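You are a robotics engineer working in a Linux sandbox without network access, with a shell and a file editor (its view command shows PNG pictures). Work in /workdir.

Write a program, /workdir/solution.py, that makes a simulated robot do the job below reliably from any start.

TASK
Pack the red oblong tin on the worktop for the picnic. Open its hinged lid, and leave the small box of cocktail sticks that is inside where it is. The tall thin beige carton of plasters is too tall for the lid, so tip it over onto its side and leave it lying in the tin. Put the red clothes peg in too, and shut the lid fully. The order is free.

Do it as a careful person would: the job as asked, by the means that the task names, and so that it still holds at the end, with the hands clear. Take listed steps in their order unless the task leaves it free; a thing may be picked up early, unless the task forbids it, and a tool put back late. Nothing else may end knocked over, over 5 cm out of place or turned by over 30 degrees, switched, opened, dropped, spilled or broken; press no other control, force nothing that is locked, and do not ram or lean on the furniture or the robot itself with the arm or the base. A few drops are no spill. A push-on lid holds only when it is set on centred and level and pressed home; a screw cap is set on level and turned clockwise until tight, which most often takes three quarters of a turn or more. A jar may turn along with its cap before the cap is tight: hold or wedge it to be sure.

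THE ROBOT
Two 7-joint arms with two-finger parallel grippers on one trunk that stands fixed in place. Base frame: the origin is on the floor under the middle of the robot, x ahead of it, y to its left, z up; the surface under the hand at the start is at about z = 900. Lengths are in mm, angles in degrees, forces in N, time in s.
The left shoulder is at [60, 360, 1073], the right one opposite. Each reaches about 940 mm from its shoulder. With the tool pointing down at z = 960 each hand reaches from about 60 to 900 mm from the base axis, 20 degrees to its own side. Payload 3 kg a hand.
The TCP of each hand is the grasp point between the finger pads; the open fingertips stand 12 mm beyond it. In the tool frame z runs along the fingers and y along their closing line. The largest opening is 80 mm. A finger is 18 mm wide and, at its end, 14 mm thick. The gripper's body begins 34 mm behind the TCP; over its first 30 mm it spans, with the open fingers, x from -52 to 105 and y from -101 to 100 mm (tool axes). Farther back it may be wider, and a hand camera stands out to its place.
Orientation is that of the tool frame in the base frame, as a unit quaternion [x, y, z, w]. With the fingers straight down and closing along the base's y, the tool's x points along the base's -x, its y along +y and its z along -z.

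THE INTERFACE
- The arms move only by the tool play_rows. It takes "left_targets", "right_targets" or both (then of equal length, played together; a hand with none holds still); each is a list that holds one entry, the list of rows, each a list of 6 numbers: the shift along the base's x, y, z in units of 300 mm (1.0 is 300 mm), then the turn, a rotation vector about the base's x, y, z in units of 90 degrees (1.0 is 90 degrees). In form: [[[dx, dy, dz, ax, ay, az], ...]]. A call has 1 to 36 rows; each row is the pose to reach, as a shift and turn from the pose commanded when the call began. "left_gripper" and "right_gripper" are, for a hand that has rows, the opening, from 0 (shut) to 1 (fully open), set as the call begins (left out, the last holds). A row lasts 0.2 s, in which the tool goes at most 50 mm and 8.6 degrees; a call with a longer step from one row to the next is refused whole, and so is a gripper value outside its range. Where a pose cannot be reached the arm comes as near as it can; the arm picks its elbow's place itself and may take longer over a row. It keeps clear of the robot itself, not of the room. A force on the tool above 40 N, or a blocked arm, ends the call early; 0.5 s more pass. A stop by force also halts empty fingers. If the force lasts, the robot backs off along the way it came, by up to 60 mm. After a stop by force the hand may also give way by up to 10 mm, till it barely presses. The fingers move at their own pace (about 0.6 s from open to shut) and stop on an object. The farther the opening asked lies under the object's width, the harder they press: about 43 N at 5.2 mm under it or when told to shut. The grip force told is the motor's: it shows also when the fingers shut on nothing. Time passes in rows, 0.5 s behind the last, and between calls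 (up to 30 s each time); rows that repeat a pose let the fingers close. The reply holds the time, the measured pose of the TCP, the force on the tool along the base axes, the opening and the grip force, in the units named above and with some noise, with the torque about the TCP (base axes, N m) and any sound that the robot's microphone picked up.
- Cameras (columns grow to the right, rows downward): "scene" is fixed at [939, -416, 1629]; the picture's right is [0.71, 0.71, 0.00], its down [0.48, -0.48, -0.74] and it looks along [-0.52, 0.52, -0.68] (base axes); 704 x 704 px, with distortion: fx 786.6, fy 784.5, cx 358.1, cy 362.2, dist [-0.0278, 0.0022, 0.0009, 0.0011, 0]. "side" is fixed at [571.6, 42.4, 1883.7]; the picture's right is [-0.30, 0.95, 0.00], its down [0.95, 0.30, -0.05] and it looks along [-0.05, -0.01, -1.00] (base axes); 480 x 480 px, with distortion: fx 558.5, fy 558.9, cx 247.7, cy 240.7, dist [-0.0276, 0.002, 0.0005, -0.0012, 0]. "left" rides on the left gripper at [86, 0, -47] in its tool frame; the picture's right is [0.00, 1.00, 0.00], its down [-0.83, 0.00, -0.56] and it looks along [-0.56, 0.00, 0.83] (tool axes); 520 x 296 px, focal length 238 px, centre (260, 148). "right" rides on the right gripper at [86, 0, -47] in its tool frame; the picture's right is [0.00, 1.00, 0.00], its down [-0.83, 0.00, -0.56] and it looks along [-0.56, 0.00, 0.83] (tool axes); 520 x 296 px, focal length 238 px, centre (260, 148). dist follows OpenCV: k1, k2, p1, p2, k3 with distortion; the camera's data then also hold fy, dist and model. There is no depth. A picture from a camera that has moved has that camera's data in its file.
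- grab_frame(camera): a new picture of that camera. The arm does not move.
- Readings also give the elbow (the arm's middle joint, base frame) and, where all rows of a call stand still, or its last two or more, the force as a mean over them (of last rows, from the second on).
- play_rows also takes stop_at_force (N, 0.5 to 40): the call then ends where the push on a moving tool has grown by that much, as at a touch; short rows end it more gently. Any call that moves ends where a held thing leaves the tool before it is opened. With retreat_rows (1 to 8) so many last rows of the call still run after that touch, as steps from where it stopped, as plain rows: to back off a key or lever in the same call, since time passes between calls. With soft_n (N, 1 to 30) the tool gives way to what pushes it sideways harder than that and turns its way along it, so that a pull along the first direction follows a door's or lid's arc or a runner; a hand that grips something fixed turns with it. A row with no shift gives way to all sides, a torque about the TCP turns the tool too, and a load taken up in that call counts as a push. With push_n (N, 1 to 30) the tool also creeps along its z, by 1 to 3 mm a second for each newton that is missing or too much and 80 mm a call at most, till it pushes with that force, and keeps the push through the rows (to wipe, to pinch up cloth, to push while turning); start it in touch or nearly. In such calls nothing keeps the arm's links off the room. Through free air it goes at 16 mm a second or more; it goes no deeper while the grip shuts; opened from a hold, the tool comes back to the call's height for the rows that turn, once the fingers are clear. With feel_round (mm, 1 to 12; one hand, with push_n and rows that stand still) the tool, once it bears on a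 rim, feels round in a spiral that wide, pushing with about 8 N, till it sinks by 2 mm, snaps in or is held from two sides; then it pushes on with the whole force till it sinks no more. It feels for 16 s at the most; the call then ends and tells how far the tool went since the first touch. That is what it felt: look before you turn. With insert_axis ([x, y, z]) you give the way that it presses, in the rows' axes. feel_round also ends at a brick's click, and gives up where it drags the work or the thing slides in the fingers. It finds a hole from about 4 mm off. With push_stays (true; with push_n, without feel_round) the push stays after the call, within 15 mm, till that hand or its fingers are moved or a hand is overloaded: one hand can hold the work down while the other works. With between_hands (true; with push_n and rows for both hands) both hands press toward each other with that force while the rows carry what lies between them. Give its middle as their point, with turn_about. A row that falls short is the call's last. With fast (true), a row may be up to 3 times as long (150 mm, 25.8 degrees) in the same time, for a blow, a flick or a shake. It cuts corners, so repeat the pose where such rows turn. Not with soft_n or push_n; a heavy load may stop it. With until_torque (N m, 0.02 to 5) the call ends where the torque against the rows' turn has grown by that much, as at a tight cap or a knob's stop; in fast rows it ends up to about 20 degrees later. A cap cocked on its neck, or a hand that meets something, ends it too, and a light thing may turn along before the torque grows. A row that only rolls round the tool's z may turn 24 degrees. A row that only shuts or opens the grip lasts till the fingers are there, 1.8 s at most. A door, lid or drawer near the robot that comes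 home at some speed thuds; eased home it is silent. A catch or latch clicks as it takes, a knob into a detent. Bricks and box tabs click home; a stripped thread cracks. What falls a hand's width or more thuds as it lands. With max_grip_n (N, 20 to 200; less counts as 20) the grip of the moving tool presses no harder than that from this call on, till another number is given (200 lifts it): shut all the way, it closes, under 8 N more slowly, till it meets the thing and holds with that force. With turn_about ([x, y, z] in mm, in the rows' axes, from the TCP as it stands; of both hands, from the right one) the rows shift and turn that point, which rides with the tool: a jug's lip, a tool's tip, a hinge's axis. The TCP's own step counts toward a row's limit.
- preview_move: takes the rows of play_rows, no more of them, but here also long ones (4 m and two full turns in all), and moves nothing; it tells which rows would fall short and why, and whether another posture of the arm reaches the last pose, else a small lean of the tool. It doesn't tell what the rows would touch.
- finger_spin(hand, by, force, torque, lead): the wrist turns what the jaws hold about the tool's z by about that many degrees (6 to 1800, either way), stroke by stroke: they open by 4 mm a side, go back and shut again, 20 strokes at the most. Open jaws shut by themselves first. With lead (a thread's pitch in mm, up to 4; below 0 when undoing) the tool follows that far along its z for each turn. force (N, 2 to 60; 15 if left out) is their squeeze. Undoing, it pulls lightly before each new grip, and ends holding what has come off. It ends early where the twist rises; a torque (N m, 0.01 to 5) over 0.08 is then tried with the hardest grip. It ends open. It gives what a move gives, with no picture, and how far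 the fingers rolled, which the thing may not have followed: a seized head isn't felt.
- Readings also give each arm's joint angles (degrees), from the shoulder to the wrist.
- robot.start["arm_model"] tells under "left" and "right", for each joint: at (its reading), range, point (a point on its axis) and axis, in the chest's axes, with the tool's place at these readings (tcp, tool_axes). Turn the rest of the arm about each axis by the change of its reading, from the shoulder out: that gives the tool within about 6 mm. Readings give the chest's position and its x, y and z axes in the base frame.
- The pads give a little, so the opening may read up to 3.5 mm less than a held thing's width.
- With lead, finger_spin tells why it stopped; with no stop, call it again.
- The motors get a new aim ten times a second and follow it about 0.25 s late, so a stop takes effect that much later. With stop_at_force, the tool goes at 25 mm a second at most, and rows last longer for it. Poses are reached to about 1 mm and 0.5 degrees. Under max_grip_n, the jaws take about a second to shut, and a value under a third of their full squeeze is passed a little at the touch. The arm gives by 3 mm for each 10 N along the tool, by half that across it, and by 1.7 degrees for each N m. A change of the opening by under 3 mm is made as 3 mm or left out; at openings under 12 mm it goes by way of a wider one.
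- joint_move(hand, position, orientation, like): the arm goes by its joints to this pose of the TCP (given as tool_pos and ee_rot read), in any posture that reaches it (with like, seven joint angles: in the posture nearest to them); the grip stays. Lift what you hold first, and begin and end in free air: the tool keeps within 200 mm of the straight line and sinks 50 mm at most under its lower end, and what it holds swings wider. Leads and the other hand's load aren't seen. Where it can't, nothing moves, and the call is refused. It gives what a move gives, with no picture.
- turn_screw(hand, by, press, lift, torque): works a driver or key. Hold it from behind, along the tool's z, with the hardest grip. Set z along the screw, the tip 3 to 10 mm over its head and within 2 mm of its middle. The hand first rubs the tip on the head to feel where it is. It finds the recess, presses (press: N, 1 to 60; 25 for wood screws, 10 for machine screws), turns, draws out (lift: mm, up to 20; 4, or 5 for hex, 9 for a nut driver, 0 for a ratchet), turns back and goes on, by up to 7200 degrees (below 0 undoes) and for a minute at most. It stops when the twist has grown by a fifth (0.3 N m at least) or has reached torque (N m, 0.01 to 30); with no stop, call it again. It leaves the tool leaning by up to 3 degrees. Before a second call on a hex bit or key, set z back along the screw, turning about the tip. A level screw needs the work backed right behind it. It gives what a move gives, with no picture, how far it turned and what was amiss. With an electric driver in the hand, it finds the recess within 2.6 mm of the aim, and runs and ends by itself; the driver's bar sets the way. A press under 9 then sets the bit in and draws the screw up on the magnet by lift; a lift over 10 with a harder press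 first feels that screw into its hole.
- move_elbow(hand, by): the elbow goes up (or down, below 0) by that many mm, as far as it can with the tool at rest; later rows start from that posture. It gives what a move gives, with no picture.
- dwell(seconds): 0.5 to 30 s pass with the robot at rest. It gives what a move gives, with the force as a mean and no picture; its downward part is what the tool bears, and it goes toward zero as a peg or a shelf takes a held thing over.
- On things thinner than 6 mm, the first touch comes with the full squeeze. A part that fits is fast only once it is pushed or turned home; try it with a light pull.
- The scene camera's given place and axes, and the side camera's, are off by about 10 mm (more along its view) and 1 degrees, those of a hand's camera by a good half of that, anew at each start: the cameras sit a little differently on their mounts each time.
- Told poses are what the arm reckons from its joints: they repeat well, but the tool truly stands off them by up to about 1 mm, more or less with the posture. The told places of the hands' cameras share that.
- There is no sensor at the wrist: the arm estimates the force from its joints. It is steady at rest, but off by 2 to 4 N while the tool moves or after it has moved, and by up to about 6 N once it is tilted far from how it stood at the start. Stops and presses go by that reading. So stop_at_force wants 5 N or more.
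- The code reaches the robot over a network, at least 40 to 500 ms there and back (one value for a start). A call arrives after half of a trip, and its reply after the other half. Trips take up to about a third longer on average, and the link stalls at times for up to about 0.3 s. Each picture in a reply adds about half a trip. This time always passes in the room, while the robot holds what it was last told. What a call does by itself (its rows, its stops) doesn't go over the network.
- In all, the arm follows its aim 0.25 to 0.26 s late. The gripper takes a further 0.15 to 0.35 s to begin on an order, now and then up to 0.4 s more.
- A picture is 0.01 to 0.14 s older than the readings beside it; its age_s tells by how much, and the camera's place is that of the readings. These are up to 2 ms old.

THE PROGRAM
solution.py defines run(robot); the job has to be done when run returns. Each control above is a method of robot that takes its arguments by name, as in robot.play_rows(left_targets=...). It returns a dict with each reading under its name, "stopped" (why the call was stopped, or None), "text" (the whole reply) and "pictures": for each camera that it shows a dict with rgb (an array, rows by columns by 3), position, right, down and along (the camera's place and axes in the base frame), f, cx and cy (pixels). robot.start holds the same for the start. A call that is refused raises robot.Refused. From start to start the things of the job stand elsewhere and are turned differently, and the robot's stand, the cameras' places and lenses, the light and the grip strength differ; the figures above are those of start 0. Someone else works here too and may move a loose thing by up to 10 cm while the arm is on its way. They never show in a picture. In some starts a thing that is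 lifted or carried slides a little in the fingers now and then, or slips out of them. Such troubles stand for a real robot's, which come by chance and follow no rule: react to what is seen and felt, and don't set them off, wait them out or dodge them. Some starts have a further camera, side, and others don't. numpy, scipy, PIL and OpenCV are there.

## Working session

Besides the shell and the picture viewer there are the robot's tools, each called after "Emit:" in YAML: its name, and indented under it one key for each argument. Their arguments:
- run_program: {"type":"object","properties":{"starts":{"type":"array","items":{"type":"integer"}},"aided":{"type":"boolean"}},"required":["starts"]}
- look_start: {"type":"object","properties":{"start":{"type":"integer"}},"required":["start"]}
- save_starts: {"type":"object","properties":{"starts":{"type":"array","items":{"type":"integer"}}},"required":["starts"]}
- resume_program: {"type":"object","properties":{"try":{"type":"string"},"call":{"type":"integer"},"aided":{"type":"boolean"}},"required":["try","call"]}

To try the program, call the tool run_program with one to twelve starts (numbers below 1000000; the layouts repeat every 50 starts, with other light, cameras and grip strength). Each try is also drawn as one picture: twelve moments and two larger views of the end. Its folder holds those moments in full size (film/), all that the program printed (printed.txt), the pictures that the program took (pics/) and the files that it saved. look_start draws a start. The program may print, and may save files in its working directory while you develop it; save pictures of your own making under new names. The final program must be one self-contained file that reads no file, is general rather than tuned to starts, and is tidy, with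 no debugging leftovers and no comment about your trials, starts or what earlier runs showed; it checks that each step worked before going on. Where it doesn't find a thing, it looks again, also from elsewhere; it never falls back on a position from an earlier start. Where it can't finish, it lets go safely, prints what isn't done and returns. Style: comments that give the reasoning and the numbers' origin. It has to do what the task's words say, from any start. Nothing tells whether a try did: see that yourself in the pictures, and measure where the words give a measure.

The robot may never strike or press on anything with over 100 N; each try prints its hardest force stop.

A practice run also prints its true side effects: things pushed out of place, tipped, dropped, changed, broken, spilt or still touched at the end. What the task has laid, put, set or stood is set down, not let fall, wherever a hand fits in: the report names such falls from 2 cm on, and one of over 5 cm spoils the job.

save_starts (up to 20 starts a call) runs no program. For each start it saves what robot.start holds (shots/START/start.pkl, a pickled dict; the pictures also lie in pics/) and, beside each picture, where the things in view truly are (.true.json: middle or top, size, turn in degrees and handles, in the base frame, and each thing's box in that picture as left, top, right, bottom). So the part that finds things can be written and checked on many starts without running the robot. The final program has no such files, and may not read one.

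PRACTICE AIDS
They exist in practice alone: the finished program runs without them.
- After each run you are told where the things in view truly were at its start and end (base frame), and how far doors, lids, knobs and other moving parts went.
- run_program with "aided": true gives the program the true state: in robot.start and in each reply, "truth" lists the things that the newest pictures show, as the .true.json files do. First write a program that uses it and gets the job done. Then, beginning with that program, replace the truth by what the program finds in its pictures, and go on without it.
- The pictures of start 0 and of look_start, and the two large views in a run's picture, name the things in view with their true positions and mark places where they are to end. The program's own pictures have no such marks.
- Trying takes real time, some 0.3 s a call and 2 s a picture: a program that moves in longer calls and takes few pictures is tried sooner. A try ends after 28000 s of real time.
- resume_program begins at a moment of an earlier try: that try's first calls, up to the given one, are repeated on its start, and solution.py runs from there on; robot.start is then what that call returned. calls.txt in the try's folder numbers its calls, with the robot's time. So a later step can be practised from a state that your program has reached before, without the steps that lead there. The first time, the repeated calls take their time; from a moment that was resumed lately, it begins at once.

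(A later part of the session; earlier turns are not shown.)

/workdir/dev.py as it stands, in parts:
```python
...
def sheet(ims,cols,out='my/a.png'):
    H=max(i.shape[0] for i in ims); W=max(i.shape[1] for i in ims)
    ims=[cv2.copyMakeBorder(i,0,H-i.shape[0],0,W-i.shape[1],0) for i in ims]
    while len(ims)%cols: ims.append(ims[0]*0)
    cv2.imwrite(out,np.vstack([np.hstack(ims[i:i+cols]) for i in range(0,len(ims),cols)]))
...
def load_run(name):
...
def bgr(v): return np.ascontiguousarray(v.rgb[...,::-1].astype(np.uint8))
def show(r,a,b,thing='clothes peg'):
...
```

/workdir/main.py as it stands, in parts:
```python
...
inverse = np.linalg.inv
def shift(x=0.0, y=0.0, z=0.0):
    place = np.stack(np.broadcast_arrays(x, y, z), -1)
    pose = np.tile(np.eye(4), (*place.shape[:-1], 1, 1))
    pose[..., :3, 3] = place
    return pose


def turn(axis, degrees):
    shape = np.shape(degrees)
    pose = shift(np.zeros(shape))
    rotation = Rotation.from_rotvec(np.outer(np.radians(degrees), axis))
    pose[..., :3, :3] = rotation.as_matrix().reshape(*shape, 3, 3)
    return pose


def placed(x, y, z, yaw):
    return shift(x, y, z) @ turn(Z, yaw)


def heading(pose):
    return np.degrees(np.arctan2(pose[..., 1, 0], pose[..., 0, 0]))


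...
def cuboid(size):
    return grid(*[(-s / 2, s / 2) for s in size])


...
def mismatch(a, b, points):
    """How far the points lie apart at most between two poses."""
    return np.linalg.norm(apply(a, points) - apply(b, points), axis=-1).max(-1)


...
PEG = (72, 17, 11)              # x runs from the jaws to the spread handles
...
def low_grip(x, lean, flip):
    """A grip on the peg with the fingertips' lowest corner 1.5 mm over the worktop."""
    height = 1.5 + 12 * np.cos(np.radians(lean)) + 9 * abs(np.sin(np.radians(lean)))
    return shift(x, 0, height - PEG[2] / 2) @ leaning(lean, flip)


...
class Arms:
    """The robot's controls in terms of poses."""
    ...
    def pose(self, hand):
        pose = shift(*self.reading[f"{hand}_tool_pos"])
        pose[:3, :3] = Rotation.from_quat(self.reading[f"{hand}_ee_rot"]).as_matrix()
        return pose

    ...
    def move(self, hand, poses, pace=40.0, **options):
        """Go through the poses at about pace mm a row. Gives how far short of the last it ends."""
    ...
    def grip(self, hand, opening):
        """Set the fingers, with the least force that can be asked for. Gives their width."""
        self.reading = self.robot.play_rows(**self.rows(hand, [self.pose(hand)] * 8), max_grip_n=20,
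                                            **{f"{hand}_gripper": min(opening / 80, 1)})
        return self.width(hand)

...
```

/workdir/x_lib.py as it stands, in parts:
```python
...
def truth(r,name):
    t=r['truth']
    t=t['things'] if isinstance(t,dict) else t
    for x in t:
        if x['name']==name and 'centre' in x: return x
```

Emit:
run_program:
  starts: [5,6,10,22,19,30,35,38]
  aided: true

```text
start 5: the program ran to its end; ended at 1218 s after 424 calls; force stops 0; side effects: clothes peg was dropped, not set down; clothes peg was let fall 101 cm into its place; picture: runs/013_start5/film.png
truly, at the start (base frame, mm): crackers tin lid middle [589.0, 23.0, 985.0], turned to -0.0 degrees (shut 0.0, open 105.0); fabric plasters box middle [711.0, 309.0, 955.0], turned 14.0 degrees; clothes peg middle [600.0, -167.0, 905.0], turned 140.0 degrees; crackers tin middle [590.0, 23.0, 940.0], turned -81.0 degrees; clothes peg jaw middle [606.0, -161.0, 905.0], turned to -0.0 degrees (shut 0.0, open 17.0)
truly, at the end (base frame, mm): crackers tin lid middle [671.0, 34.0, 1045.0], turned to 105.0 degrees (shut 0.0, open 105.0); fabric plasters box middle [680.0, 200.0, 935.0], turned -135.0 degrees; clothes peg middle [148.0, 137.0, 51.0], turned 79.0 degrees; crackers tin middle [588.0, 22.0, 940.0], turned -82.0 degrees; milk jug middle [840.0, 252.0, 955.0], turned 130.0 degrees; yellow mug middle [826.0, 458.0, 948.0], turned 150.0 degrees; teaspoon middle [850.0, 350.0, 904.0], turned 10.0 degrees; blue mug middle [819.0, 584.0, 948.0], turned -160.0 degrees; baking drawer middle [710.0, 499.0, 770.0], slid to 0.0 (shut 0.0, open 380.0); orange half middle [860.0, 60.0, 929.0], turned 0.0 degrees; milk frother button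 middle [998.0, 450.0, 928.0], slid to -0.0 (shut 0.0, open 3.0); fruit board middle [860.0, 20.0, 905.0], turned 0.0 degrees; coffee mill drawer middle [1027.0, 180.0, 932.0], slid to -0.0 (shut 0.0, open 75.0); orange half middle [860.0, -20.0, 929.0], turned 0.0 degrees; frother jug middle [1064.0, 434.0, 989.0], turned -135.0 degrees; coffee mill middle [1050.0, 180.0, 996.0], turned -90.0 degrees
truly, parts that move: crackers tin lid turns from 0 (shut) to 105 (open) degrees: -0 at the start, -0 to 105 on the way, 105 at the end; clothes peg jaw turns from 0 (shut) to 17 (open) degrees: -0 at the start, -0 to -0 on the way, -0 at the end; coffee mill crank turns from 0 (shut) to 360 (open) degrees: 0 at the start, 0 to 0 on the way, 0 at the end; coffee mill drawer slides from 0 (shut) to 75 (open) mm: -0 at the start, -0 to -0 on the way, -0 at the end; egg boiler switch turns from 0 (shut) to 30 (open) degrees: -0 at the start, -0 to -0 on the way, -0 at the end; baking drawer slides from 0 (shut) to 380 (open) mm: 0 at the start, 0 to 0 on the way, 0 at the end; milk frother button slides from 0 (shut) to 3 (open) mm: -0 at the start, -0 to -0 on the way, -0 at the end; linen top drawer slides from 0 (shut) to 380 (open) mm: 0 at the start, 0 to 0 on the way, 0 at the end
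Looking again: the right hand met something or lost what it held.
Looking again: the peg isn't to be seen.
Looking again: the peg isn't to be seen.
Looking again: the peg isn't to be seen.
Looking again: the peg isn't to be seen.
Looking again: the peg isn't to be seen.
Looking again: the peg isn't to be seen.
Looking again: the peg isn't to be seen.
Looking again: the peg isn't to be seen.
Looking again: the peg isn't to be seen.
Looking again: the peg isn't to be seen.
Looking again: the peg isn't to be seen.
Not done: too much went wrong

start 6: the program ran to its end; ended at 1195 s after 450 calls; force stops 0; side effects: none; picture: runs/013_start6/film.png
truly, at the start (base frame, mm): crackers tin lid middle [707.0, 174.0, 985.0], turned to -0.0 degrees (shut 0.0, open 105.0); fabric plasters box middle [670.0, 381.0, 955.0], turned 44.0 degrees; clothes peg middle [710.0, -153.0, 905.0], turned -157.0 degrees; crackers tin middle [707.0, 175.0, 940.0], turned 6.0 degrees; clothes peg jaw middle [707.0, -145.0, 905.0], turned to -0.0 degrees (shut 0.0, open 17.0)
truly, at the end (base frame, mm): crackers tin lid middle [708.0, 169.0, 1005.0], turned to 18.3 degrees (shut 0.0, open 105.0); fabric plasters box middle [674.0, 163.0, 939.0], turned 110.0 degrees; clothes peg middle [728.0, 154.0, 909.0], turned -77.0 degrees; crackers tin middle [708.0, 166.0, 940.0], turned 7.0 degrees; egg middle [874.0, -248.0, 931.0], turned 0.0 degrees; egg middle [874.0, -300.0, 931.0], turned 0.0 degrees; juice glass middle [890.0, -120.0, 945.0], turned 0.0 degrees; egg middle [874.0, -352.0, 931.0], turned 0.0 degrees; egg middle [926.0, -248.0, 931.0], turned 0.0 degrees; egg tray middle [900.0, -300.0, 921.0], turned -90.0 degrees; egg middle [926.0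, -300.0, 931.0], turned 0.0 degrees; tumbler middle [880.0, -480.0, 955.0], turned 0.0 degrees; egg boiler switch middle [1001.0, -290.0, 929.0], turned to -0.0 degrees (shut 0.0, open 30.0); orange half middle [910.0, 30.0, 929.0], turned 0.0 degrees
truly, parts that move: crackers tin lid turns from 0 (shut) to 105 (open) degrees: -0 at the start, -0 to 104.4 on the way, 18.3 at the end; clothes peg jaw turns from 0 (shut) to 17 (open) degrees: -0 at the start, -0 to -0 on the way, -0 at the end; linen top drawer slides from 0 (shut) to 380 (open) mm: 0 at the start, 0 to 0 on the way, 0 at the end; egg boiler switch turns from 0 (shut) to 30 (open) degrees: -0 at the start, -0 to -0 on the way, -0 at the end; baking drawer slides from 0 (shut) to 380 (open) mm: 0 at the start, 0 to 0 on the way, 0 at the end; milk frother button slides from 0 (shut) to 3 (open) mm: -0 at the start, -0 to -0 on the way, -0 at the end; coffee mill drawer slides from 0 (shut) to 75 (open) mm: -0 at the start, -0 to -0 on the way, -0 at the end; tub drawer slides from 0 (shut) to 380 (open) mm: 0 at the start, 0 to 0 on the way, 0 at the end
Looking again: the peg isn't in the fingers as it should be.
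Looking again: the left hand met something or lost what it held.
Looking again: the left hand met something or lost what it held.
Looking again: the peg isn't in the fingers as it should be.
Looking again: the lid didn't go all the way.
Looking again: the tin isn't to be seen.
Looking again: the tin isn't to be seen.
Looking again: the tin isn't to be seen.
Looking again: the tin isn't to be seen.
Looking again: the tin isn't to be seen.
Looking again: the tin isn't to be seen.
Looking again: the tin isn't to be seen.
Not done: too much went wrong

start 10: the program ran to its end; ended at 1165 s after 369 calls; force stops 0; side effects: clothes peg on the floor; picture: runs/013_start10/film.png
truly, at the start (base frame, mm): crackers tin lid middle [683.0, -53.0, 985.0], turned to -0.0 degrees (shut 0.0, open 105.0); fabric plasters box middle [573.0, 234.0, 955.0], turned -129.0 degrees; clothes peg middle [543.0, -160.0, 905.0], turned 142.0 degrees; crackers tin middle [682.0, -53.0, 940.0], turned 105.0 degrees; clothes peg jaw middle [549.0, -153.0, 905.0], turned to -0.0 degrees (shut 0.0, open 17.0)
truly, at the end (base frame, mm): crackers tin lid middle [683.0, -53.0, 985.0], turned to -0.0 degrees (shut 0.0, open 105.0); fabric plasters box middle [628.0, 121.0, 935.0], turned -113.0 degrees; clothes peg middle [247.0, 243.0, 2.0], turned -122.0 degrees; crackers tin middle [682.0, -53.0, 940.0], turned 105.0 degrees; milk jug middle [840.0, 252.0, 955.0], turned 130.0 degrees; yellow mug middle [826.0, 458.0, 948.0], turned 150.0 degrees; teaspoon middle [850.0, 350.0, 904.0], turned 10.0 degrees; blue mug middle [819.0, 584.0, 948.0], turned -160.0 degrees; baking drawer middle [710.0, 499.0, 770.0], slid to 0.0 (shut 0.0, open 380.0); orange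 half middle [860.0, 60.0, 929.0], turned 0.0 degrees; milk frother button middle [998.0, 450.0, 928.0], slid to -0.0 (shut 0.0, open 3.0); fruit board middle [860.0, 20.0, 905.0], turned 0.0 degrees; coffee mill drawer middle [1027.0, 180.0, 932.0], slid to -0.0 (shut 0.0, open 75.0); orange half middle [860.0, -20.0, 929.0], turned 0.0 degrees; frother jug middle [1064.0, 434.0, 989.0], turned -135.0 degrees
truly, parts that move: crackers tin lid turns from 0 (shut) to 105 (open) degrees: -0 at the start, -0 to -0 on the way, -0 at the end; clothes peg jaw turns from 0 (shut) to 17 (open) degrees: -0 at the start, -0 to -0 on the way, -0 at the end; coffee mill drawer slides from 0 (shut) to 75 (open) mm: -0 at the start, -0 to -0 on the way, -0 at the end; egg boiler switch turns from 0 (shut) to 30 (open) degrees: -0 at the start, -0 to -0 on the way, -0 at the end; linen top drawer slides from 0 (shut) to 380 (open) mm: 0 at the start, 0 to 0 on the way, 0 at the end; baking drawer slides from 0 (shut) to 380 (open) mm: 0 at the start, 0 to 0 on the way, 0 at the end; milk frother button slides from 0 (shut) to 3 (open) mm: -0 at the start, -0 to -0 on the way, -0 at the end
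Looking again: the fingers met something on their way to the peg.
Looking again: the peg isn't in the fingers as it should be.
Looking again: the peg isn't to be seen.
Looking again: the peg isn't to be seen.
Looking again: the peg isn't to be seen.
Looking again: the peg isn't to be seen.
Looking again: the peg isn't to be seen.
Looking again: the peg isn't to be seen.
Looking again: the peg isn't to be seen.
Looking again: the peg isn't to be seen.
Looking again: the peg isn't to be seen.
Looking again: the peg isn't to be seen.
Not done: too much went wrong

start 22: the program ran to its end; ended at 1490 s after 479 calls; force stops 0; side effects: clothes peg on the floor; picture: runs/013_start22/film.png
truly, at the start (base frame, mm): crackers tin lid middle [653.0, -21.0, 985.0], turned to -0.0 degrees (shut 0.0, open 105.0); fabric plasters box middle [628.0, 132.0, 955.0], turned 111.0 degrees; clothes peg middle [753.0, -444.0, 905.0], turned 115.0 degrees; crackers tin middle [653.0, -20.0, 940.0], turned -32.0 degrees
truly, at the end (base frame, mm): crackers tin lid middle [711.0, 50.0, 1045.0], turned to 104.1 degrees (shut 0.0, open 105.0); fabric plasters box middle [581.0, 200.0, 935.0], turned -134.0 degrees; crackers tin top [674.0, -25.0, 904.0], turned -26.0 degrees; clothes peg middle [185.0, -160.0, 5.0], turned -170.0 degrees; crackers tin middle [674.0, -25.0, 940.0], turned -26.0 degrees; yellow mug middle [826.0, 408.0, 948.0], turned 150.0 degrees; milk jug middle [840.0, 202.0, 955.0], turned 130.0 degrees; teaspoon middle [850.0, 300.0, 904.0], turned 10.0 degrees; blue mug middle [819.0, 534.0, 948.0], turned -160.0 degrees; baking drawer middle [710.0, 449.0, 770.0], slid to 0.0 (shut 0.0, open 380.0); milk frother button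 middle [998.0, 400.0, 928.0], slid to -0.0 (shut 0.0, open 3.0); orange half middle [860.0, 10.0, 929.0], turned 0.0 degrees; cocktail sticks box middle [722.0, -55.0, 916.0], turned 62.0 degrees; frother jug middle [1064.0, 384.0, 989.0], turned -135.0 degrees
truly, parts that move: crackers tin lid turns from 0 (shut) to 105 (open) degrees: -0 at the start, -0 to 104.1 on the way, 104.1 at the end; coffee mill crank turns from 0 (shut) to 360 (open) degrees: 0 at the start, 0 to 0 on the way, 0 at the end; clothes peg jaw turns from 0 (shut) to 17 (open) degrees: -0 at the start, -0 to 1.1 on the way, -0 at the end; citrus press lever turns from -75 (shut) to 0 (open) degrees: -75 at the start, -75 to -75 on the way, -75 at the end; egg boiler switch turns from 0 (shut) to 30 (open) degrees: -0 at the start, -0 to -0 on the way, -0 at the end; linen top drawer slides from 0 (shut) to 380 (open) mm: 0 at the start, 0 to 0 on the way, 0 at the end; coffee mill drawer slides from 0 (shut) to 75 (open) mm: -0 at the start, -0 to -0 on the way, -0 at the end; linen second drawer slides from 0 (shut) to 380 (open) mm: 0 at the start, 0 to 0 on the way, 0 at the end
Looking again: the peg isn't in the fingers as it should be.
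Looking again: the peg isn't in the fingers as it should be.
Looking again: the peg isn't in the fingers as it should be.
Looking again: the left hand met something or lost what it held.
Looking again: the peg isn't to be seen.
Looking again: the peg isn't to be seen.
Looking again: the peg isn't to be seen.
Looking again: the peg isn't to be seen.
Looking again: the peg isn't to be seen.
Looking again: the peg isn't to be seen.
Looking again: the peg isn't to be seen.
Looking again: the peg isn't to be seen.
Not done: too much went wrong

start 19: the program ran to its end; ended at 589 s after 222 calls; force stops 0; side effects: none; picture: runs/013_start19/film.png
truly, at the start (base frame, mm): crackers tin lid middle [670.0, -55.0, 985.0], turned to -0.0 degrees (shut 0.0, open 105.0); fabric plasters box middle [711.0, 216.0, 955.0], turned 134.0 degrees; clothes peg middle [673.0, -339.0, 905.0], turned 50.0 degrees; crackers tin middle [670.0, -54.0, 940.0], turned -11.0 degrees
truly, at the end (base frame, mm): crackers tin lid middle [671.0, -62.0, 985.0], turned to -0.0 degrees (shut 0.0, open 105.0); fabric plasters box middle [637.0, -53.0, 939.0], turned -71.0 degrees; clothes peg middle [689.0, -73.0, 906.0], turned -101.0 degrees; crackers tin middle [671.0, -61.0, 940.0], turned -12.0 degrees
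truly, parts that move: crackers tin lid turns from 0 (shut) to 105 (open) degrees: -0 at the start, -0 to 105 on the way, -0 at the end; clothes peg jaw turns from 0 (shut) to 17 (open) degrees: -0 at the start, -0 to -0 on the way, -0 at the end; egg boiler switch turns from 0 (shut) to 30 (open) degrees: -0 at the start, -0 to -0 on the way, -0 at the end; coffee mill drawer slides from 0 (shut) to 75 (open) mm: -0 at the start, -0 to -0 on the way, -0 at the end; coffee mill crank turns from 0 (shut) to 360 (open) degrees: 0 at the start, 0 to 0 on the way, 0 at the end
Looking again: the peg isn't in the fingers as it should be.
Looking again: the peg isn't in the fingers as it should be.

start 30: the program ran to its end; ended at 250 s after 99 calls; force stops 0; side effects: none; picture: runs/013_start30/film.png
truly, at the start (base frame, mm): crackers tin lid middle [669.0, -67.0, 985.0], turned to -0.0 degrees (shut 0.0, open 105.0); fabric plasters box middle [636.0, 353.0, 955.0], turned -100.0 degrees; clothes peg middle [559.0, -74.0, 905.0], turned -94.0 degrees; crackers tin middle [668.0, -67.0, 940.0], turned 79.0 degrees; clothes peg jaw middle [551.0, -73.0, 905.0], turned to -0.0 degrees (shut 0.0, open 17.0)
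truly, at the end (base frame, mm): crackers tin lid middle [590.0, -53.0, 1045.0], turned to 103.2 degrees (shut 0.0, open 105.0); fabric plasters box middle [632.0, 120.0, 935.0], turned 44.0 degrees; crackers tin top [671.0, -68.0, 904.0], turned 79.0 degrees; clothes peg middle [692.0, -74.0, 909.0], turned -172.0 degrees; crackers tin middle [671.0, -68.0, 940.0], turned 79.0 degrees; clothes peg jaw middle [694.0, -83.0, 909.0], turned to -0.0 degrees (shut 0.0, open 17.0); cocktail sticks box middle [683.0, -6.0, 916.0], turned 169.0 degrees; juice glass middle [840.0, -170.0, 945.0], turned 0.0 degrees; orange half middle [860.0, -20.0, 929.0], turned 0.0 degrees; fruit board middle [860.0, 20.0, 905.0], turned 0.0 degrees; egg middle [824.0, -298.0, 931.0], turned 0.0 degrees; orange half middle [860.0, 60.0, 929.0], turned 0.0 degrees; egg middle [876.0, -298.0, 931.0], turned 0.0 degrees; egg middle [824.0, -350.0, 931.0], turned 0.0 degrees; egg tray middle [850.0, -350.0, 921.0], turned -90.0 degrees; egg middle [876.0, -350.0, 931.0], turned 0.0 degrees
truly, parts that move: crackers tin lid turns from 0 (shut) to 105 (open) degrees: -0 at the start, -0 to 103.2 on the way, 103.2 at the end; clothes peg jaw turns from 0 (shut) to 17 (open) degrees: -0 at the start, -0 to -0 on the way, -0 at the end; coffee mill drawer slides from 0 (shut) to 75 (open) mm: -0 at the start, -0 to -0 on the way, -0 at the end; egg boiler switch turns from 0 (shut) to 30 (open) degrees: -0 at the start, -0 to -0 on the way, -0 at the end; linen top drawer slides from 0 (shut) to 380 (open) mm: 0 at the start, 0 to 0 on the way, 0 at the end; baking drawer slides from 0 (shut) to 380 (open) mm: 0 at the start, 0 to 0 on the way, 0 at the end; milk frother button slides from 0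 (shut) to 3 (open) mm: -0 at the start, -0 to -0 on the way, -0 at the end; coffee mill crank turns from 0 (shut) to 360 (open) degrees: 0 at the start, 0 to 0 on the way, 0 at the end
Not done: no hand can bring the carton into the tin

start 35: the program ran to its end; ended at 502 s after 172 calls; force stops 0; side effects: none; picture: runs/013_start35/film.png
truly, at the start (base frame, mm): crackers tin lid middle [620.0, -90.0, 985.0], turned to -0.0 degrees (shut 0.0, open 105.0); fabric plasters box middle [526.0, 268.0, 955.0], turned -171.0 degrees; clothes peg middle [658.0, -248.0, 905.0], turned 97.0 degrees; crackers tin middle [620.0, -89.0, 940.0], turned -32.0 degrees; clothes peg jaw middle [666.0, -247.0, 905.0], turned to -0.0 degrees (shut 0.0, open 17.0)
truly, at the end (base frame, mm): crackers tin lid middle [611.0, -104.0, 985.0], turned to -0.0 degrees (shut 0.0, open 105.0); fabric plasters box middle [591.0, -92.0, 939.0], turned 69.0 degrees; crackers tin top [611.0, -104.0, 904.0], turned -34.0 degrees; clothes peg middle [616.0, -138.0, 909.0], turned -122.0 degrees; crackers tin middle [611.0, -104.0, 940.0], turned -34.0 degrees
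truly, parts that move: crackers tin lid turns from 0 (shut) to 105 (open) degrees: -0 at the start, -0 to 105 on the way, -0 at the end; clothes peg jaw turns from 0 (shut) to 17 (open) degrees: -0 at the start, -0 to -0 on the way, -0 at the end; coffee mill crank turns from 0 (shut) to 360 (open) degrees: 0 at the start, 0 to 0 on the way, 0 at the end; linen top drawer slides from 0 (shut) to 380 (open) mm: 0 at the start, 0 to 0 on the way, 0 at the end; baking drawer slides from 0 (shut) to 380 (open) mm: 0 at the start, 0 to 0 on the way, 0 at the end; coffee mill drawer slides from 0 (shut) to 75 (open) mm: -0 at the start, -0 to -0 on the way, -0 at the end; linen second drawer slides from 0 (shut) to 380 (open) mm: 0 at the start, 0 to 0 on the way, 0 at the end; milk frother button slides from 0 (shut) to 3 (open) mm: -0 at the start, -0 to -0 on the way, -0 at the end
Looking again: the peg isn't in the fingers as it should be.

start 38: the program ran to its end; ended at 1374 s after 449 calls; force stops 0; side effects: none; picture: runs/013_start38/film.png
truly, at the start (base frame, mm): crackers tin lid middle [690.0, 12.0, 985.0], turned to -0.0 degrees (shut 0.0, open 105.0); fabric plasters box middle [581.0, 183.0, 955.0], turned -52.0 degrees; clothes peg middle [774.0, -163.0, 905.0], turned 45.0 degrees; crackers tin middle [689.0, 12.0, 940.0], turned 109.0 degrees; clothes peg jaw middle [779.0, -170.0, 905.0], turned to -0.0 degrees (shut 0.0, open 17.0)
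truly, at the end (base frame, mm): crackers tin lid middle [692.0, 15.0, 1006.0], turned to 19.2 degrees (shut 0.0, open 105.0); fabric plasters box middle [703.0, -7.0, 939.0], turned -113.0 degrees; clothes peg middle [704.0, 53.0, 909.0], turned 20.0 degrees; crackers tin middle [696.0, 16.0, 940.0], turned 108.0 degrees; clothes peg jaw middle [706.0, 45.0, 909.0], turned to -0.0 degrees (shut 0.0, open 17.0); orange half middle [910.0, 60.0, 929.0], turned 0.0 degrees; orange half middle [910.0, -20.0, 929.0], turned 0.0 degrees; fruit board middle [910.0, 20.0, 905.0], turned 0.0 degrees; milk jug middle [890.0, 252.0, 955.0], turned 130.0 degrees; juice glass middle [890.0, -170.0, 945.0], turned 0.0 degrees; linen top drawer middle [760.0, -1.0, 770.0], slid to 0.0 (shut 0.0, open 380.0); coffee mill drawer middle [1077.0, 180.0, 932.0], slid to -0.0 (shut 0.0, open 75.0); egg middle [874.0, -298.0, 931.0], turned 0.0 degrees; teaspoon middle [900.0, 350.0, 904.0], turned 10.0 degrees; coffee mill middle [1100.0, 180.0, 996.0], turned -90.0 degrees; egg middle [926.0, -298.0, 931.0], turned 0.0 degrees
truly, parts that move: crackers tin lid turns from 0 (shut) to 105 (open) degrees: -0 at the start, -0 to 104.3 on the way, 19.2 at the end; clothes peg jaw turns from 0 (shut) to 17 (open) degrees: -0 at the start, -0 to -0 on the way, -0 at the end; egg boiler switch turns from 0 (shut) to 30 (open) degrees: -0 at the start, -0 to -0 on the way, -0 at the end; linen top drawer slides from 0 (shut) to 380 (open) mm: 0 at the start, 0 to 0 on the way, 0 at the end; baking drawer slides from 0 (shut) to 380 (open) mm: 0 at the start, 0 to 0 on the way, 0 at the end; coffee mill drawer slides from 0 (shut) to 75 (open) mm: -0 at the start, -0 to -0 on the way, -0 at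 the end; milk frother button slides from 0 (shut) to 3 (open) mm: -0 at the start, -0 to -0 on the way, -0 at the end
Looking again: the left hand met something or lost what it held.
Looking again: the lid didn't go all the way.
Looking again: the tin isn't where it was.
Looking again: the tin isn't where it was.
Looking again: the tin isn't where it was.
Looking again: the tin isn't where it was.
Looking again: the tin isn't to be seen.
Looking again: the tin isn't to be seen.
Looking again: the tin isn't where it was.
Looking again: the tin isn't where it was.
Looking again: the tin isn't where it was.
Looking again: the tin isn't where it was.
Not done: too much went wrong
```

```bash
cd /workdir && for s in 5 10 22 19 35; do echo == $s; grep "MISHAP\|move peg\|call\|width 0\|width [0-9]\.\| peg (" runs/013_start$s/log.txt | grep -v "isn't to be seen\|inside" | awk '!/ peg \(/ || $(NF)>0.45' | sed 's/ p-0.0//g; s/h11//g; s/ 905.5//g' | cut -c1-130 | head -22; done
```

```text
== 5
   34 v7 peg (603.1 -164.9|140.1) 0.70
  154 v15 move peg right (570.5 0.6 927.3|-171.6 p31.0) 0 (588.7 3.3 951.0|-171.6)
  158 v16 peg (603.6 -164.9|140.5) 0.74 (603.6 -164.9|140.5) 0.74
  168 v18 call 75 STOP {'heard': 'thud'}
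  172 v18 MISHAP the right hand met something or lost what it held
== 10
   38 v7 peg (546.2 -156.3|142.1) 0.59
  118 v12 move peg left (583.0 -200.0|90.0) 10.50 (583.0 -206.0 913.5|90.0)
  124 v13 peg (546.9 -155.3|142.5) 0.68 (546.8 -155.4|142.5) 0.68
  124 v13 call 46 STOP {}
  134 v13 MISHAP the fingers met something on their way to the peg
  173 v21 peg (568.4 -211.7|153.6) 0.64
  173 v21 move peg right (583.0 -200.0|112.5) 28.25 (585.3 -205.5 916.5|112.5 p-35.0)
  214 v22 peg (568.4 -211.5|153.6) 0.72 (568.5 -211.6|153.6) 0.72
  218 v22 call 74  {'heard': 'thud'}
  224 v23 width 0.90 12
  231 v23 MISHAP the peg isn't in the fingers as it should be
== 22
   42 v7 peg (757.7 -442.6|114.9) 0.64
  125 v12 move peg right (671.0 -200.0|135.0) 28.50 (675.2 -204.2 913.5|135.0)
  130 v13 peg (757.2 -442.1|114.9) 0.73 (757.1 -442.1|114.9) 0.73
  159 v17 peg (664.2 -193.2|135.0) 0.70 (664.3 -193.3|135.0) 0.70
  159 v17 move peg right (626.0 -160.0|112.5) 6.50 (628.3 -165.5 915.9|112.5 p-20.0)
  166 v18 peg (664.2 -192.8|135.0) 0.73 (664.2 -192.8|135.0) 0.73
  192 v22 peg (626.2 -160.5|112.5) 0.70 (626.2 -160.5|112.5) 0.70
  253 v25 move peg right (654.9 -49.6 927.3|-122.1 p31.0) 0 (664.7 -34.0 951.0|-122.1)
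  259 v26 peg (626.2 -160.8|112.5) 0.70 (626.2 -160.8|112.5) 0.70
  268 v27 width 0.00 10
  276 v27 MISHAP the peg isn't in the fingers as it should be
  345 v36 peg (586.3 -100.3|136.2) 0.69
  345 v36 move peg left (581.0 -160.0|112.5) 68.75 (581.0 -160.0 916.5|22.5 p-35.0)
  364 v37 peg (585.8 -101.1|136.2) 0.74 (585.9 -101.1|136.2) 0.73
  386 v41 peg (580.2 -160.8|112.9) 0.72 (580.2 -160.8|112.9) 0.72
  394 v41 move peg right (654.9 -49.6 927.3|-122.1 p31.0) 0 (664.7 -34.0 951.0|-122.1)
  400 v42 peg (581.2 -160.0|113.3) 0.71 (581.3 -160.0|113.3) 0.70
  409 v43 width 0.00 10
  416 v43 MISHAP the peg isn't in the fingers as it should be
  490 v52 peg (558.8 -114.1|100.7) 0.67
  508 v52 move peg right (654.6 -49.6 927.3|-122.2 p31.0) 0 (664.4 -34.0 951.0|-122.2)
  515 v53 peg (559.0 -114.6|100.7) 0.68 (559.2 -115.0|100.7) 0.68
== 19
   39 v7 peg (675.9 -342.6|49.4) 0.73
  216 v20 move peg right (684.5 -80.9 927.3|-101.9 p31.0) 0 (688.3 -62.9 951.0|-101.9)
  227 v21 peg (676.4 -342.1|49.4) 0.74 (676.3 -342.1|49.7) 0.74
  234 v22 width 0.00 10
  240 v22 MISHAP the peg isn't in the fingers as it should be
  303 v31 peg (808.8 -290.5|-4.4) 0.67
  326 v31 move peg right (686.0 -320.0|157.5) 10.50 (691.5 -322.3 913.5|-22.5 p0.0)
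  330 v32 peg (812.0 -291.0|-6.4) 0.46 (812.0 -291.0|-6.4) 0.46
  354 v35 call 133 STOP {}
  362 v36 move peg right (687.0 -70.4 927.3|-102.2 p31.0) 0 (690.9 -52.3 950.9|-102.2 p5.0)
  373 v37 peg (692.0 -322.2|153.1) 0.52 (691.8 -322.0|-19.5) 0.53
  380 v38 width 0.00 10
  386 v38 MISHAP the peg isn't in the fingers as it should be
  454 v47 peg (682.1 -420.3|157.1) 0.64
  474 v47 move peg right (687.0 -69.8 927.3|-102.2 p31.0) 0 (690.9 -51.8 950.9|-102.2 p5.0)
  479 v48 peg (682.6 -417.8|151.9) 0.53 (682.0 -419.5|158.8) 0.53
  568 v58 call 215 STOP {'heard': 'click'}
  581 v58 call 219 STOP {}
== 35
   42 v7 peg (662.4 -247.0|96.7) 0.76
  197 v15 move peg right (629.6 -107.0 927.3|57.7 p31.0) 0 (619.8 -122.6 950.9|-122.3 p-5.0)
  208 v16 peg (661.9 -244.5|96.7) 0.74 (661.9 -244.0|96.7) 0.74
  215 v17 width 0.00 10
  223 v17 MISHAP the peg isn't in the fingers as it should be
  294 v26 peg (657.2 -217.2|92.8) 0.81
  312 v26 move peg right (591.0 -240.0|112.5) 10.25 (593.3 -245.5 916.5|112.5 p-35.0)
  319 v27 peg (657.8 -218.5|92.4) 0.79 (657.8 -218.5|92.4) 0.79
  335 v30 call 114 STOP {}
  344 v31 peg (591.0 -237.8|112.5) 0.73 (591.0 -237.9|112.5) 0.73
  344 v31 move peg right (622.7 -117.6 927.3|-122.4 p31.0) 0 (632.5 -102.1 951.0|-122.4)
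  351 v32 peg (591.0 -238.2|112.9) 0.74 (591.0 -238.2|112.9) 0.74
  359 v33 width 6.30 10
  361 v34 width 6.30 10
  372 v35 width 6.30 10
  480 v42 call 165  {'heard': 'click'}
  493 v42 call 169 STOP {}
```

```bash
cd /workdir && cat > t13.py <<'E'
from dev import *
# every peg grip: where the tool was in the peg's true frame, and the outcome
def peg_true(v):
    p=v.truth.get('clothes peg'); 
    if p is None: return None
    return placed(*p['centre'],p['yaw'])@shift(0,-4.3,0), p.get('tilt')
for r in sorted(sum([glob.glob('runs/'+a+'*') for a in sys.argv[1:]],[])):
    V,C=load_run(r[5:])
    for i,v in enumerate(V[:-1]):
        if 'take' in v.where[-2:] and V[i+1].where[-2:]==v.where[-2:] and 'take' in V[i+1].where[-2:] and not 18<V[i+1].opening<30 and v.opening>30 and not (v.opening in (80,) and 0) and abs(v.opening-60)>1.5:
            a=peg_true(v); b=peg_true(V[i+1])
            if a is None: continue
            T=inverse(a[0])@V[i+1].tool; lean=np.degrees(np.arctan2(-T[0,2],-T[2,2])); sk=(heading(T@turn(Z,90))-90+90)%180-90
            if abs(T[0,3])<16 and V[i+1].opening>8: continue
            d='?' if b is None else (inverse(a[0])@b[0])[:3,3].round()
            print(r[5:],'v%d'%i,'tcp',T[:3,3].round(1),'lean %.0f skew %.0f'%(lean,sk),'tilt',a[1],'w',V[i+1].opening,'moved',d)
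E
python3 t13.py 009 012 013 | cut -c1-130; python3 - <<'E'
from dev import *
ims=[]
for r,ks in (('013_start22',(26,27,42,43)),('013_start35',(16,17,32,33)),('013_start10',(13,22,23))):
    V,C=load_run(r)
    for k in ks: ims.append(bgr(V[k])[:,130:390])
sheet(ims,4)
E
```

```text
009_start0 v13 tcp [-22.5   0.1  12. ] lean 20 skew 0 tilt 0 w 0.7 moved [-53. -65.   0.]
009_start0 v39 tcp [-29.    0.6  11.8] lean -20 skew -0 tilt 0 w 10.4 moved [-0.  0.  1.]
009_start1 v14 tcp [-21.1  -0.9  10.2] lean -0 skew -0 tilt 0 w 10.8 moved [-0.  0.  1.]
009_start1 v26 tcp [-27.6  -0.5  11. ] lean -31 skew 0 tilt 0 w 10.5 moved [0. 0. 1.]
009_start11 v13 tcp [-21.4   0.4  10. ] lean 0 skew 37 tilt 0 w 9.4 moved [ 3. 18.  1.]
009_start11 v35 tcp [-21.6   0.3   9.6] lean 0 skew -0 tilt 0 w 10.8 moved [ 0. -1.  1.]
009_start11 v40 tcp [-29.1  -0.6  11.4] lean -20 skew -1 tilt 0 w 10.4 moved [-0. -1.  1.]
009_start13 v36 tcp [-25.4   0.4  12.6] lean -26 skew 0 tilt 0 w 10.6 moved [ 0. -0.  1.]
009_start2 v13 tcp [-20.7  -0.7  11.5] lean 16 skew -36 tilt 0 w 10.4 moved [ -2. -15.   1.]
009_start2 v25 tcp [-29.2  -0.8  12.1] lean -31 skew -0 tilt 0 w 10.4 moved [ 0. -1.  1.]
009_start4 v20 tcp [-26.1  -0.5  13.3] lean -26 skew 0 tilt 0 w 10.6 moved [ 0. -0.  1.]
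009_start7 v13 tcp [-20.1   1.3  10.4] lean 0 skew 55 tilt 0 w 7.3 moved [ 3. 30.  1.]
009_start7 v36 tcp [-5.6  0.2  9.9] lean -0 skew -0 tilt 0 w 0.0 moved [25. 96.  0.]
009_start7 v47 tcp [-22.3  -0.2  12.1] lean 19 skew -18 tilt 0 w 10.4 moved [ 2. -9.  1.]
009_start7 v81 tcp [-29.2   0.8  11.5] lean -26 skew -0 tilt 0 w 10.4 moved [-0.  0.  1.]
009_start9 v20 tcp [-30.3  -0.4  11.4] lean -26 skew -0 tilt 0 w 10.3 moved [0. 0. 1.]
012_start22 v23 tcp [-21.   -1.   10.9] lean 19 skew -1 tilt 0 w 10.6 moved [ 1. -1.  1.]
012_start22 v28 tcp [-21.4  -1.8  11.1] lean 20 skew 1 tilt 0 w 10.6 moved [ 0. -0.  1.]
012_start22 v33 tcp [-21.2  -0.5  11.2] lean 20 skew -0 tilt 0 w 10.6 moved [-0.  0.  1.]
012_start22 v60 tcp [-29.2  -0.7  11.8] lean -40 skew -0 tilt 0 w 0.0 moved [152.  -0.  -3.]
012_start22 v91 tcp [-29.6   4.9  13.8] lean -31 skew -4 tilt 90 w 10.6 moved [-1. -1.  0.]
012_start23 v21 tcp [-29.3   0.9  12.6] lean -26 skew -0 tilt 0 w 10.3 moved [1. 1. 1.]
012_start3 v21 tcp [-28.8  -0.5  11.9] lean -40 skew 0 tilt 0 w 10.2 moved [-0.  0.  1.]
012_start39 v18 tcp [-21.4  -0.   12.2] lean 20 skew 0 tilt 0 w 10.8 moved [0. 0. 1.]
012_start39 v26 tcp [-28.   -0.3  11.9] lean -26 skew -0 tilt 0 w 10.5 moved [-0. -1.  1.]
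012_start6 v37 tcp [-21.7   0.7   9.2] lean 0 skew -0 tilt 0 w 11.0 moved [0. 1. 1.]
012_start8 v21 tcp [-29.3  -2.1  12.2] lean -31 skew 1 tilt 0 w 0.0 moved [-22.  48.   0.]
012_start8 v32 tcp [-28.7  -2.2  12.1] lean -31 skew -0 tilt 0 w 10.0 moved [ 4. -0.  1.]
013_start19 v21 tcp [-28.5   0.   12. ] lean -30 skew -1 tilt 0 w 0.0 moved [121. -69.  -3.]
013_start19 v37 tcp [-28.7   5.8  14.6] lean -26 skew -4 tilt 90 w 0.0 moved [-28.  92.   0.]
013_start19 v48 tcp [-29.5   5.2  15.2] lean -26 skew -4 tilt 90 w 10.6 moved [-1. -1.  0.]
013_start22 v26 tcp [-28.9   0.7  13.3] lean -31 skew -1 tilt 0 w 0.0 moved [70. 14.  0.]
013_start22 v42 tcp [-28.9   0.5  12.5] lean -31 skew 0 tilt 0 w 0.0 moved [51.  3.  0.]
013_start22 v53 tcp [-29.7  -0.4  11.9] lean -31 skew -0 tilt 0 w 0.0 moved [59.  2.  0.]
013_start30 v22 tcp [-28.6  -0.9  12.4] lean -40 skew 0 tilt 0 w 10.1 moved [0. 0. 1.]
013_start35 v16 tcp [-25.4  -0.3  13.4] lean -26 skew -0 tilt 0 w 0.0 moved [29.  2.  0.]
013_start35 v32 tcp [-28.9  -1.2  12.2] lean -31 skew -1 tilt 0 w 6.3 moved [15.  0.  2.]
013_start38 v21 tcp [-27.8   0.   12. ] lean -26 skew -0 tilt 0 w 10.5 moved [ 0. -1.  1.]
013_start38 v38 tcp [ 30.2 218.8  10.2] lean 34 skew 47 tilt 0 w 68.5 moved [0. 0. 0.]
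013_start5 v16 tcp [-30.3   0.9  12.5] lean -31 skew 0 tilt 0 w 10.1 moved [2. 1. 1.]
013_start6 v13 tcp [-4.8 -0.9  9.7] lean -0 skew 0 tilt 0 w 0.0 moved [-35. -84.   0.]
013_start6 v31 tcp [-28.9   0.   12.6] lean -40 skew -0 tilt 0 w 10.1 moved [0. 0. 1.]
013_start6 v48 tcp [-23.8   0.3  12. ] lean -26 skew 0 tilt 0 w 10.7 moved [1. 1. 1.]
013_start6 v60 tcp [-21.9   1.1  11.5] lean 20 skew -1 tilt 0 w 10.7 moved [0. 1. 1.]
013_start6 v65 tcp [-29.    0.1  11.8] lean -40 skew 0 tilt 0 w 0.0 moved [96.  3.  0.]
013_start6 v76 tcp [-28.5  -0.4  11.8] lean -40 skew 0 tilt 0 w 10.1 moved [ 0. -1.  1.]
```

View /workdir/my/a.png

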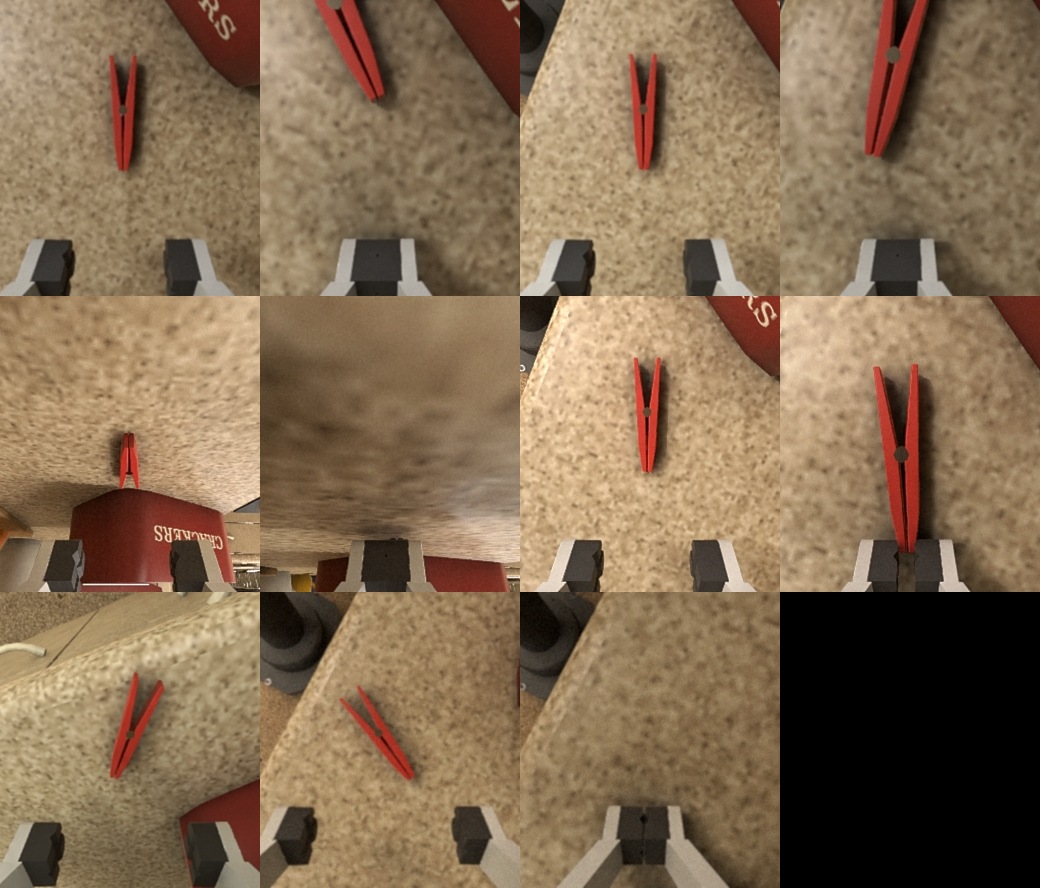

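```bash
cd /workdir && python3 -c "
from dev import *
show('013_start22',96,97); V,C=load_run('013_start22'); print(V[26].call, V[26].hand); show('013_start10',72,75)"
cat > xg.py <<'E'

def note(*a): pass
def run(robot):
    A = Arms(robot); h = 'right'; f = open('log.txt', 'w')
    def truth():
        for cam in ('right', 'scene', 'side'):
            try: T = {x['name']: x for x in robot.grab_frame(camera=cam)['truth'] if 'centre' in x}
            except Exception: continue
            if 'clothes peg' in T:
                p = T['clothes peg']; side = (p.get('tilt') or 0) > 45
                return placed(*p['centre'][:2], 905.5, p['yaw']) @ shift(0, 0 if side else -4.3, 0), side
        return None, None
    def goto(T, op):
        A.move(h, [shift(z=max(0, 985 - A.pose(h)[2, 3])) @ A.pose(h), shift(z=70) @ T, T @ shift(z=-18)], 35, right_gripper=op / 80)
        A.move(h, [T], 6); A.move(h, [T], 6)
    home = placed(626, -215, 905.5, 100)
    p, side = truth()
    for x, lean, dz, ask in TRIALS:
        if mismatch(p, home, cuboid(PEG)) > 30:
            g = low_grip(-5, 0, 180); goto(p @ g, 36); A.grip(h, 9)
            A.move(h, [shift(z=15) @ p @ g, shift(z=15) @ home @ g, home @ g], 15); A.grip(h, 30)
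            A.move(h, [shift(z=70) @ home @ g], 35); p, side = truth()
        T = shift(z=dz) @ p @ low_grip(x, -lean, 180)
        goto(T, 30); z = A.pose(h)[2, 3] - T[2, 3]; fz = A.reading['right_contact_force'][2]
        w = A.grip(h, ask); gf = A.reading['right_grip_force']
        A.grip(h, 26); A.move(h, [T @ shift(z=-60)], 35)
        q, s2 = truth()
        if q is None or q[2, 3] < 0 or not (520 < q[0, 3] < 760 and q[1, 3] < -110): print('lost', x, lean, dz, ask, w, file=f); break
        print(x, lean, dz, ask, 'z%+.1f F%.0f' % (z, fz), 'w', w, 'gf', gf, 'moved', (inverse(p) @ q)[:2, 3].round(), 'SIDE' * side, file=f, flush=True)
        p, side = q, s2
E
python3 -c "import dev"; cat main.py xg.py > solution.py; cat >> solution.py <<'E'
TRIALS = [(x, l, dz, ask) for ask in (8.5, 0) for x, l, dz in ((-22, 20, 0), (-22, 31, 0), (-25, 20, 0), (-25, 31, -1.5), (-25, 31, 0), (-28, 20, -1.5), (-28, 31, -1.5), (-28, 20, 0), (-28, 31, 0), (-28, 40, 0), (-28, 31, 1.5))]
E
```

```text
013_start22
  96 l 15 stop t 241.5 [695.9, 54.0, 1124.7] F [-1.6, -0.3, -0.6] w 0.0  
  97 l 7 stop t 243.9 [698.6, 58.7, 1154.3] F [-0.4, 2.3, -1.3] w 0.0  
104 right
013_start10
  72 look v22 [([566.0, -216.0, 905.0], 153.0, 0)]
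  73 r 15 stop t 218.5 [573.5, -213.6, 915.5] F [-2.0, -4.1, 1.4] w 60.6  
  74 r 8 max_ 0.0 t 223.9 [573.7, -213.7, 915.8] F [-2.3, -4.2, 1.6] w 0.9  thud
  75 look v23 [([247.0, 243.0, 2.0], -122.0, 90)]
```

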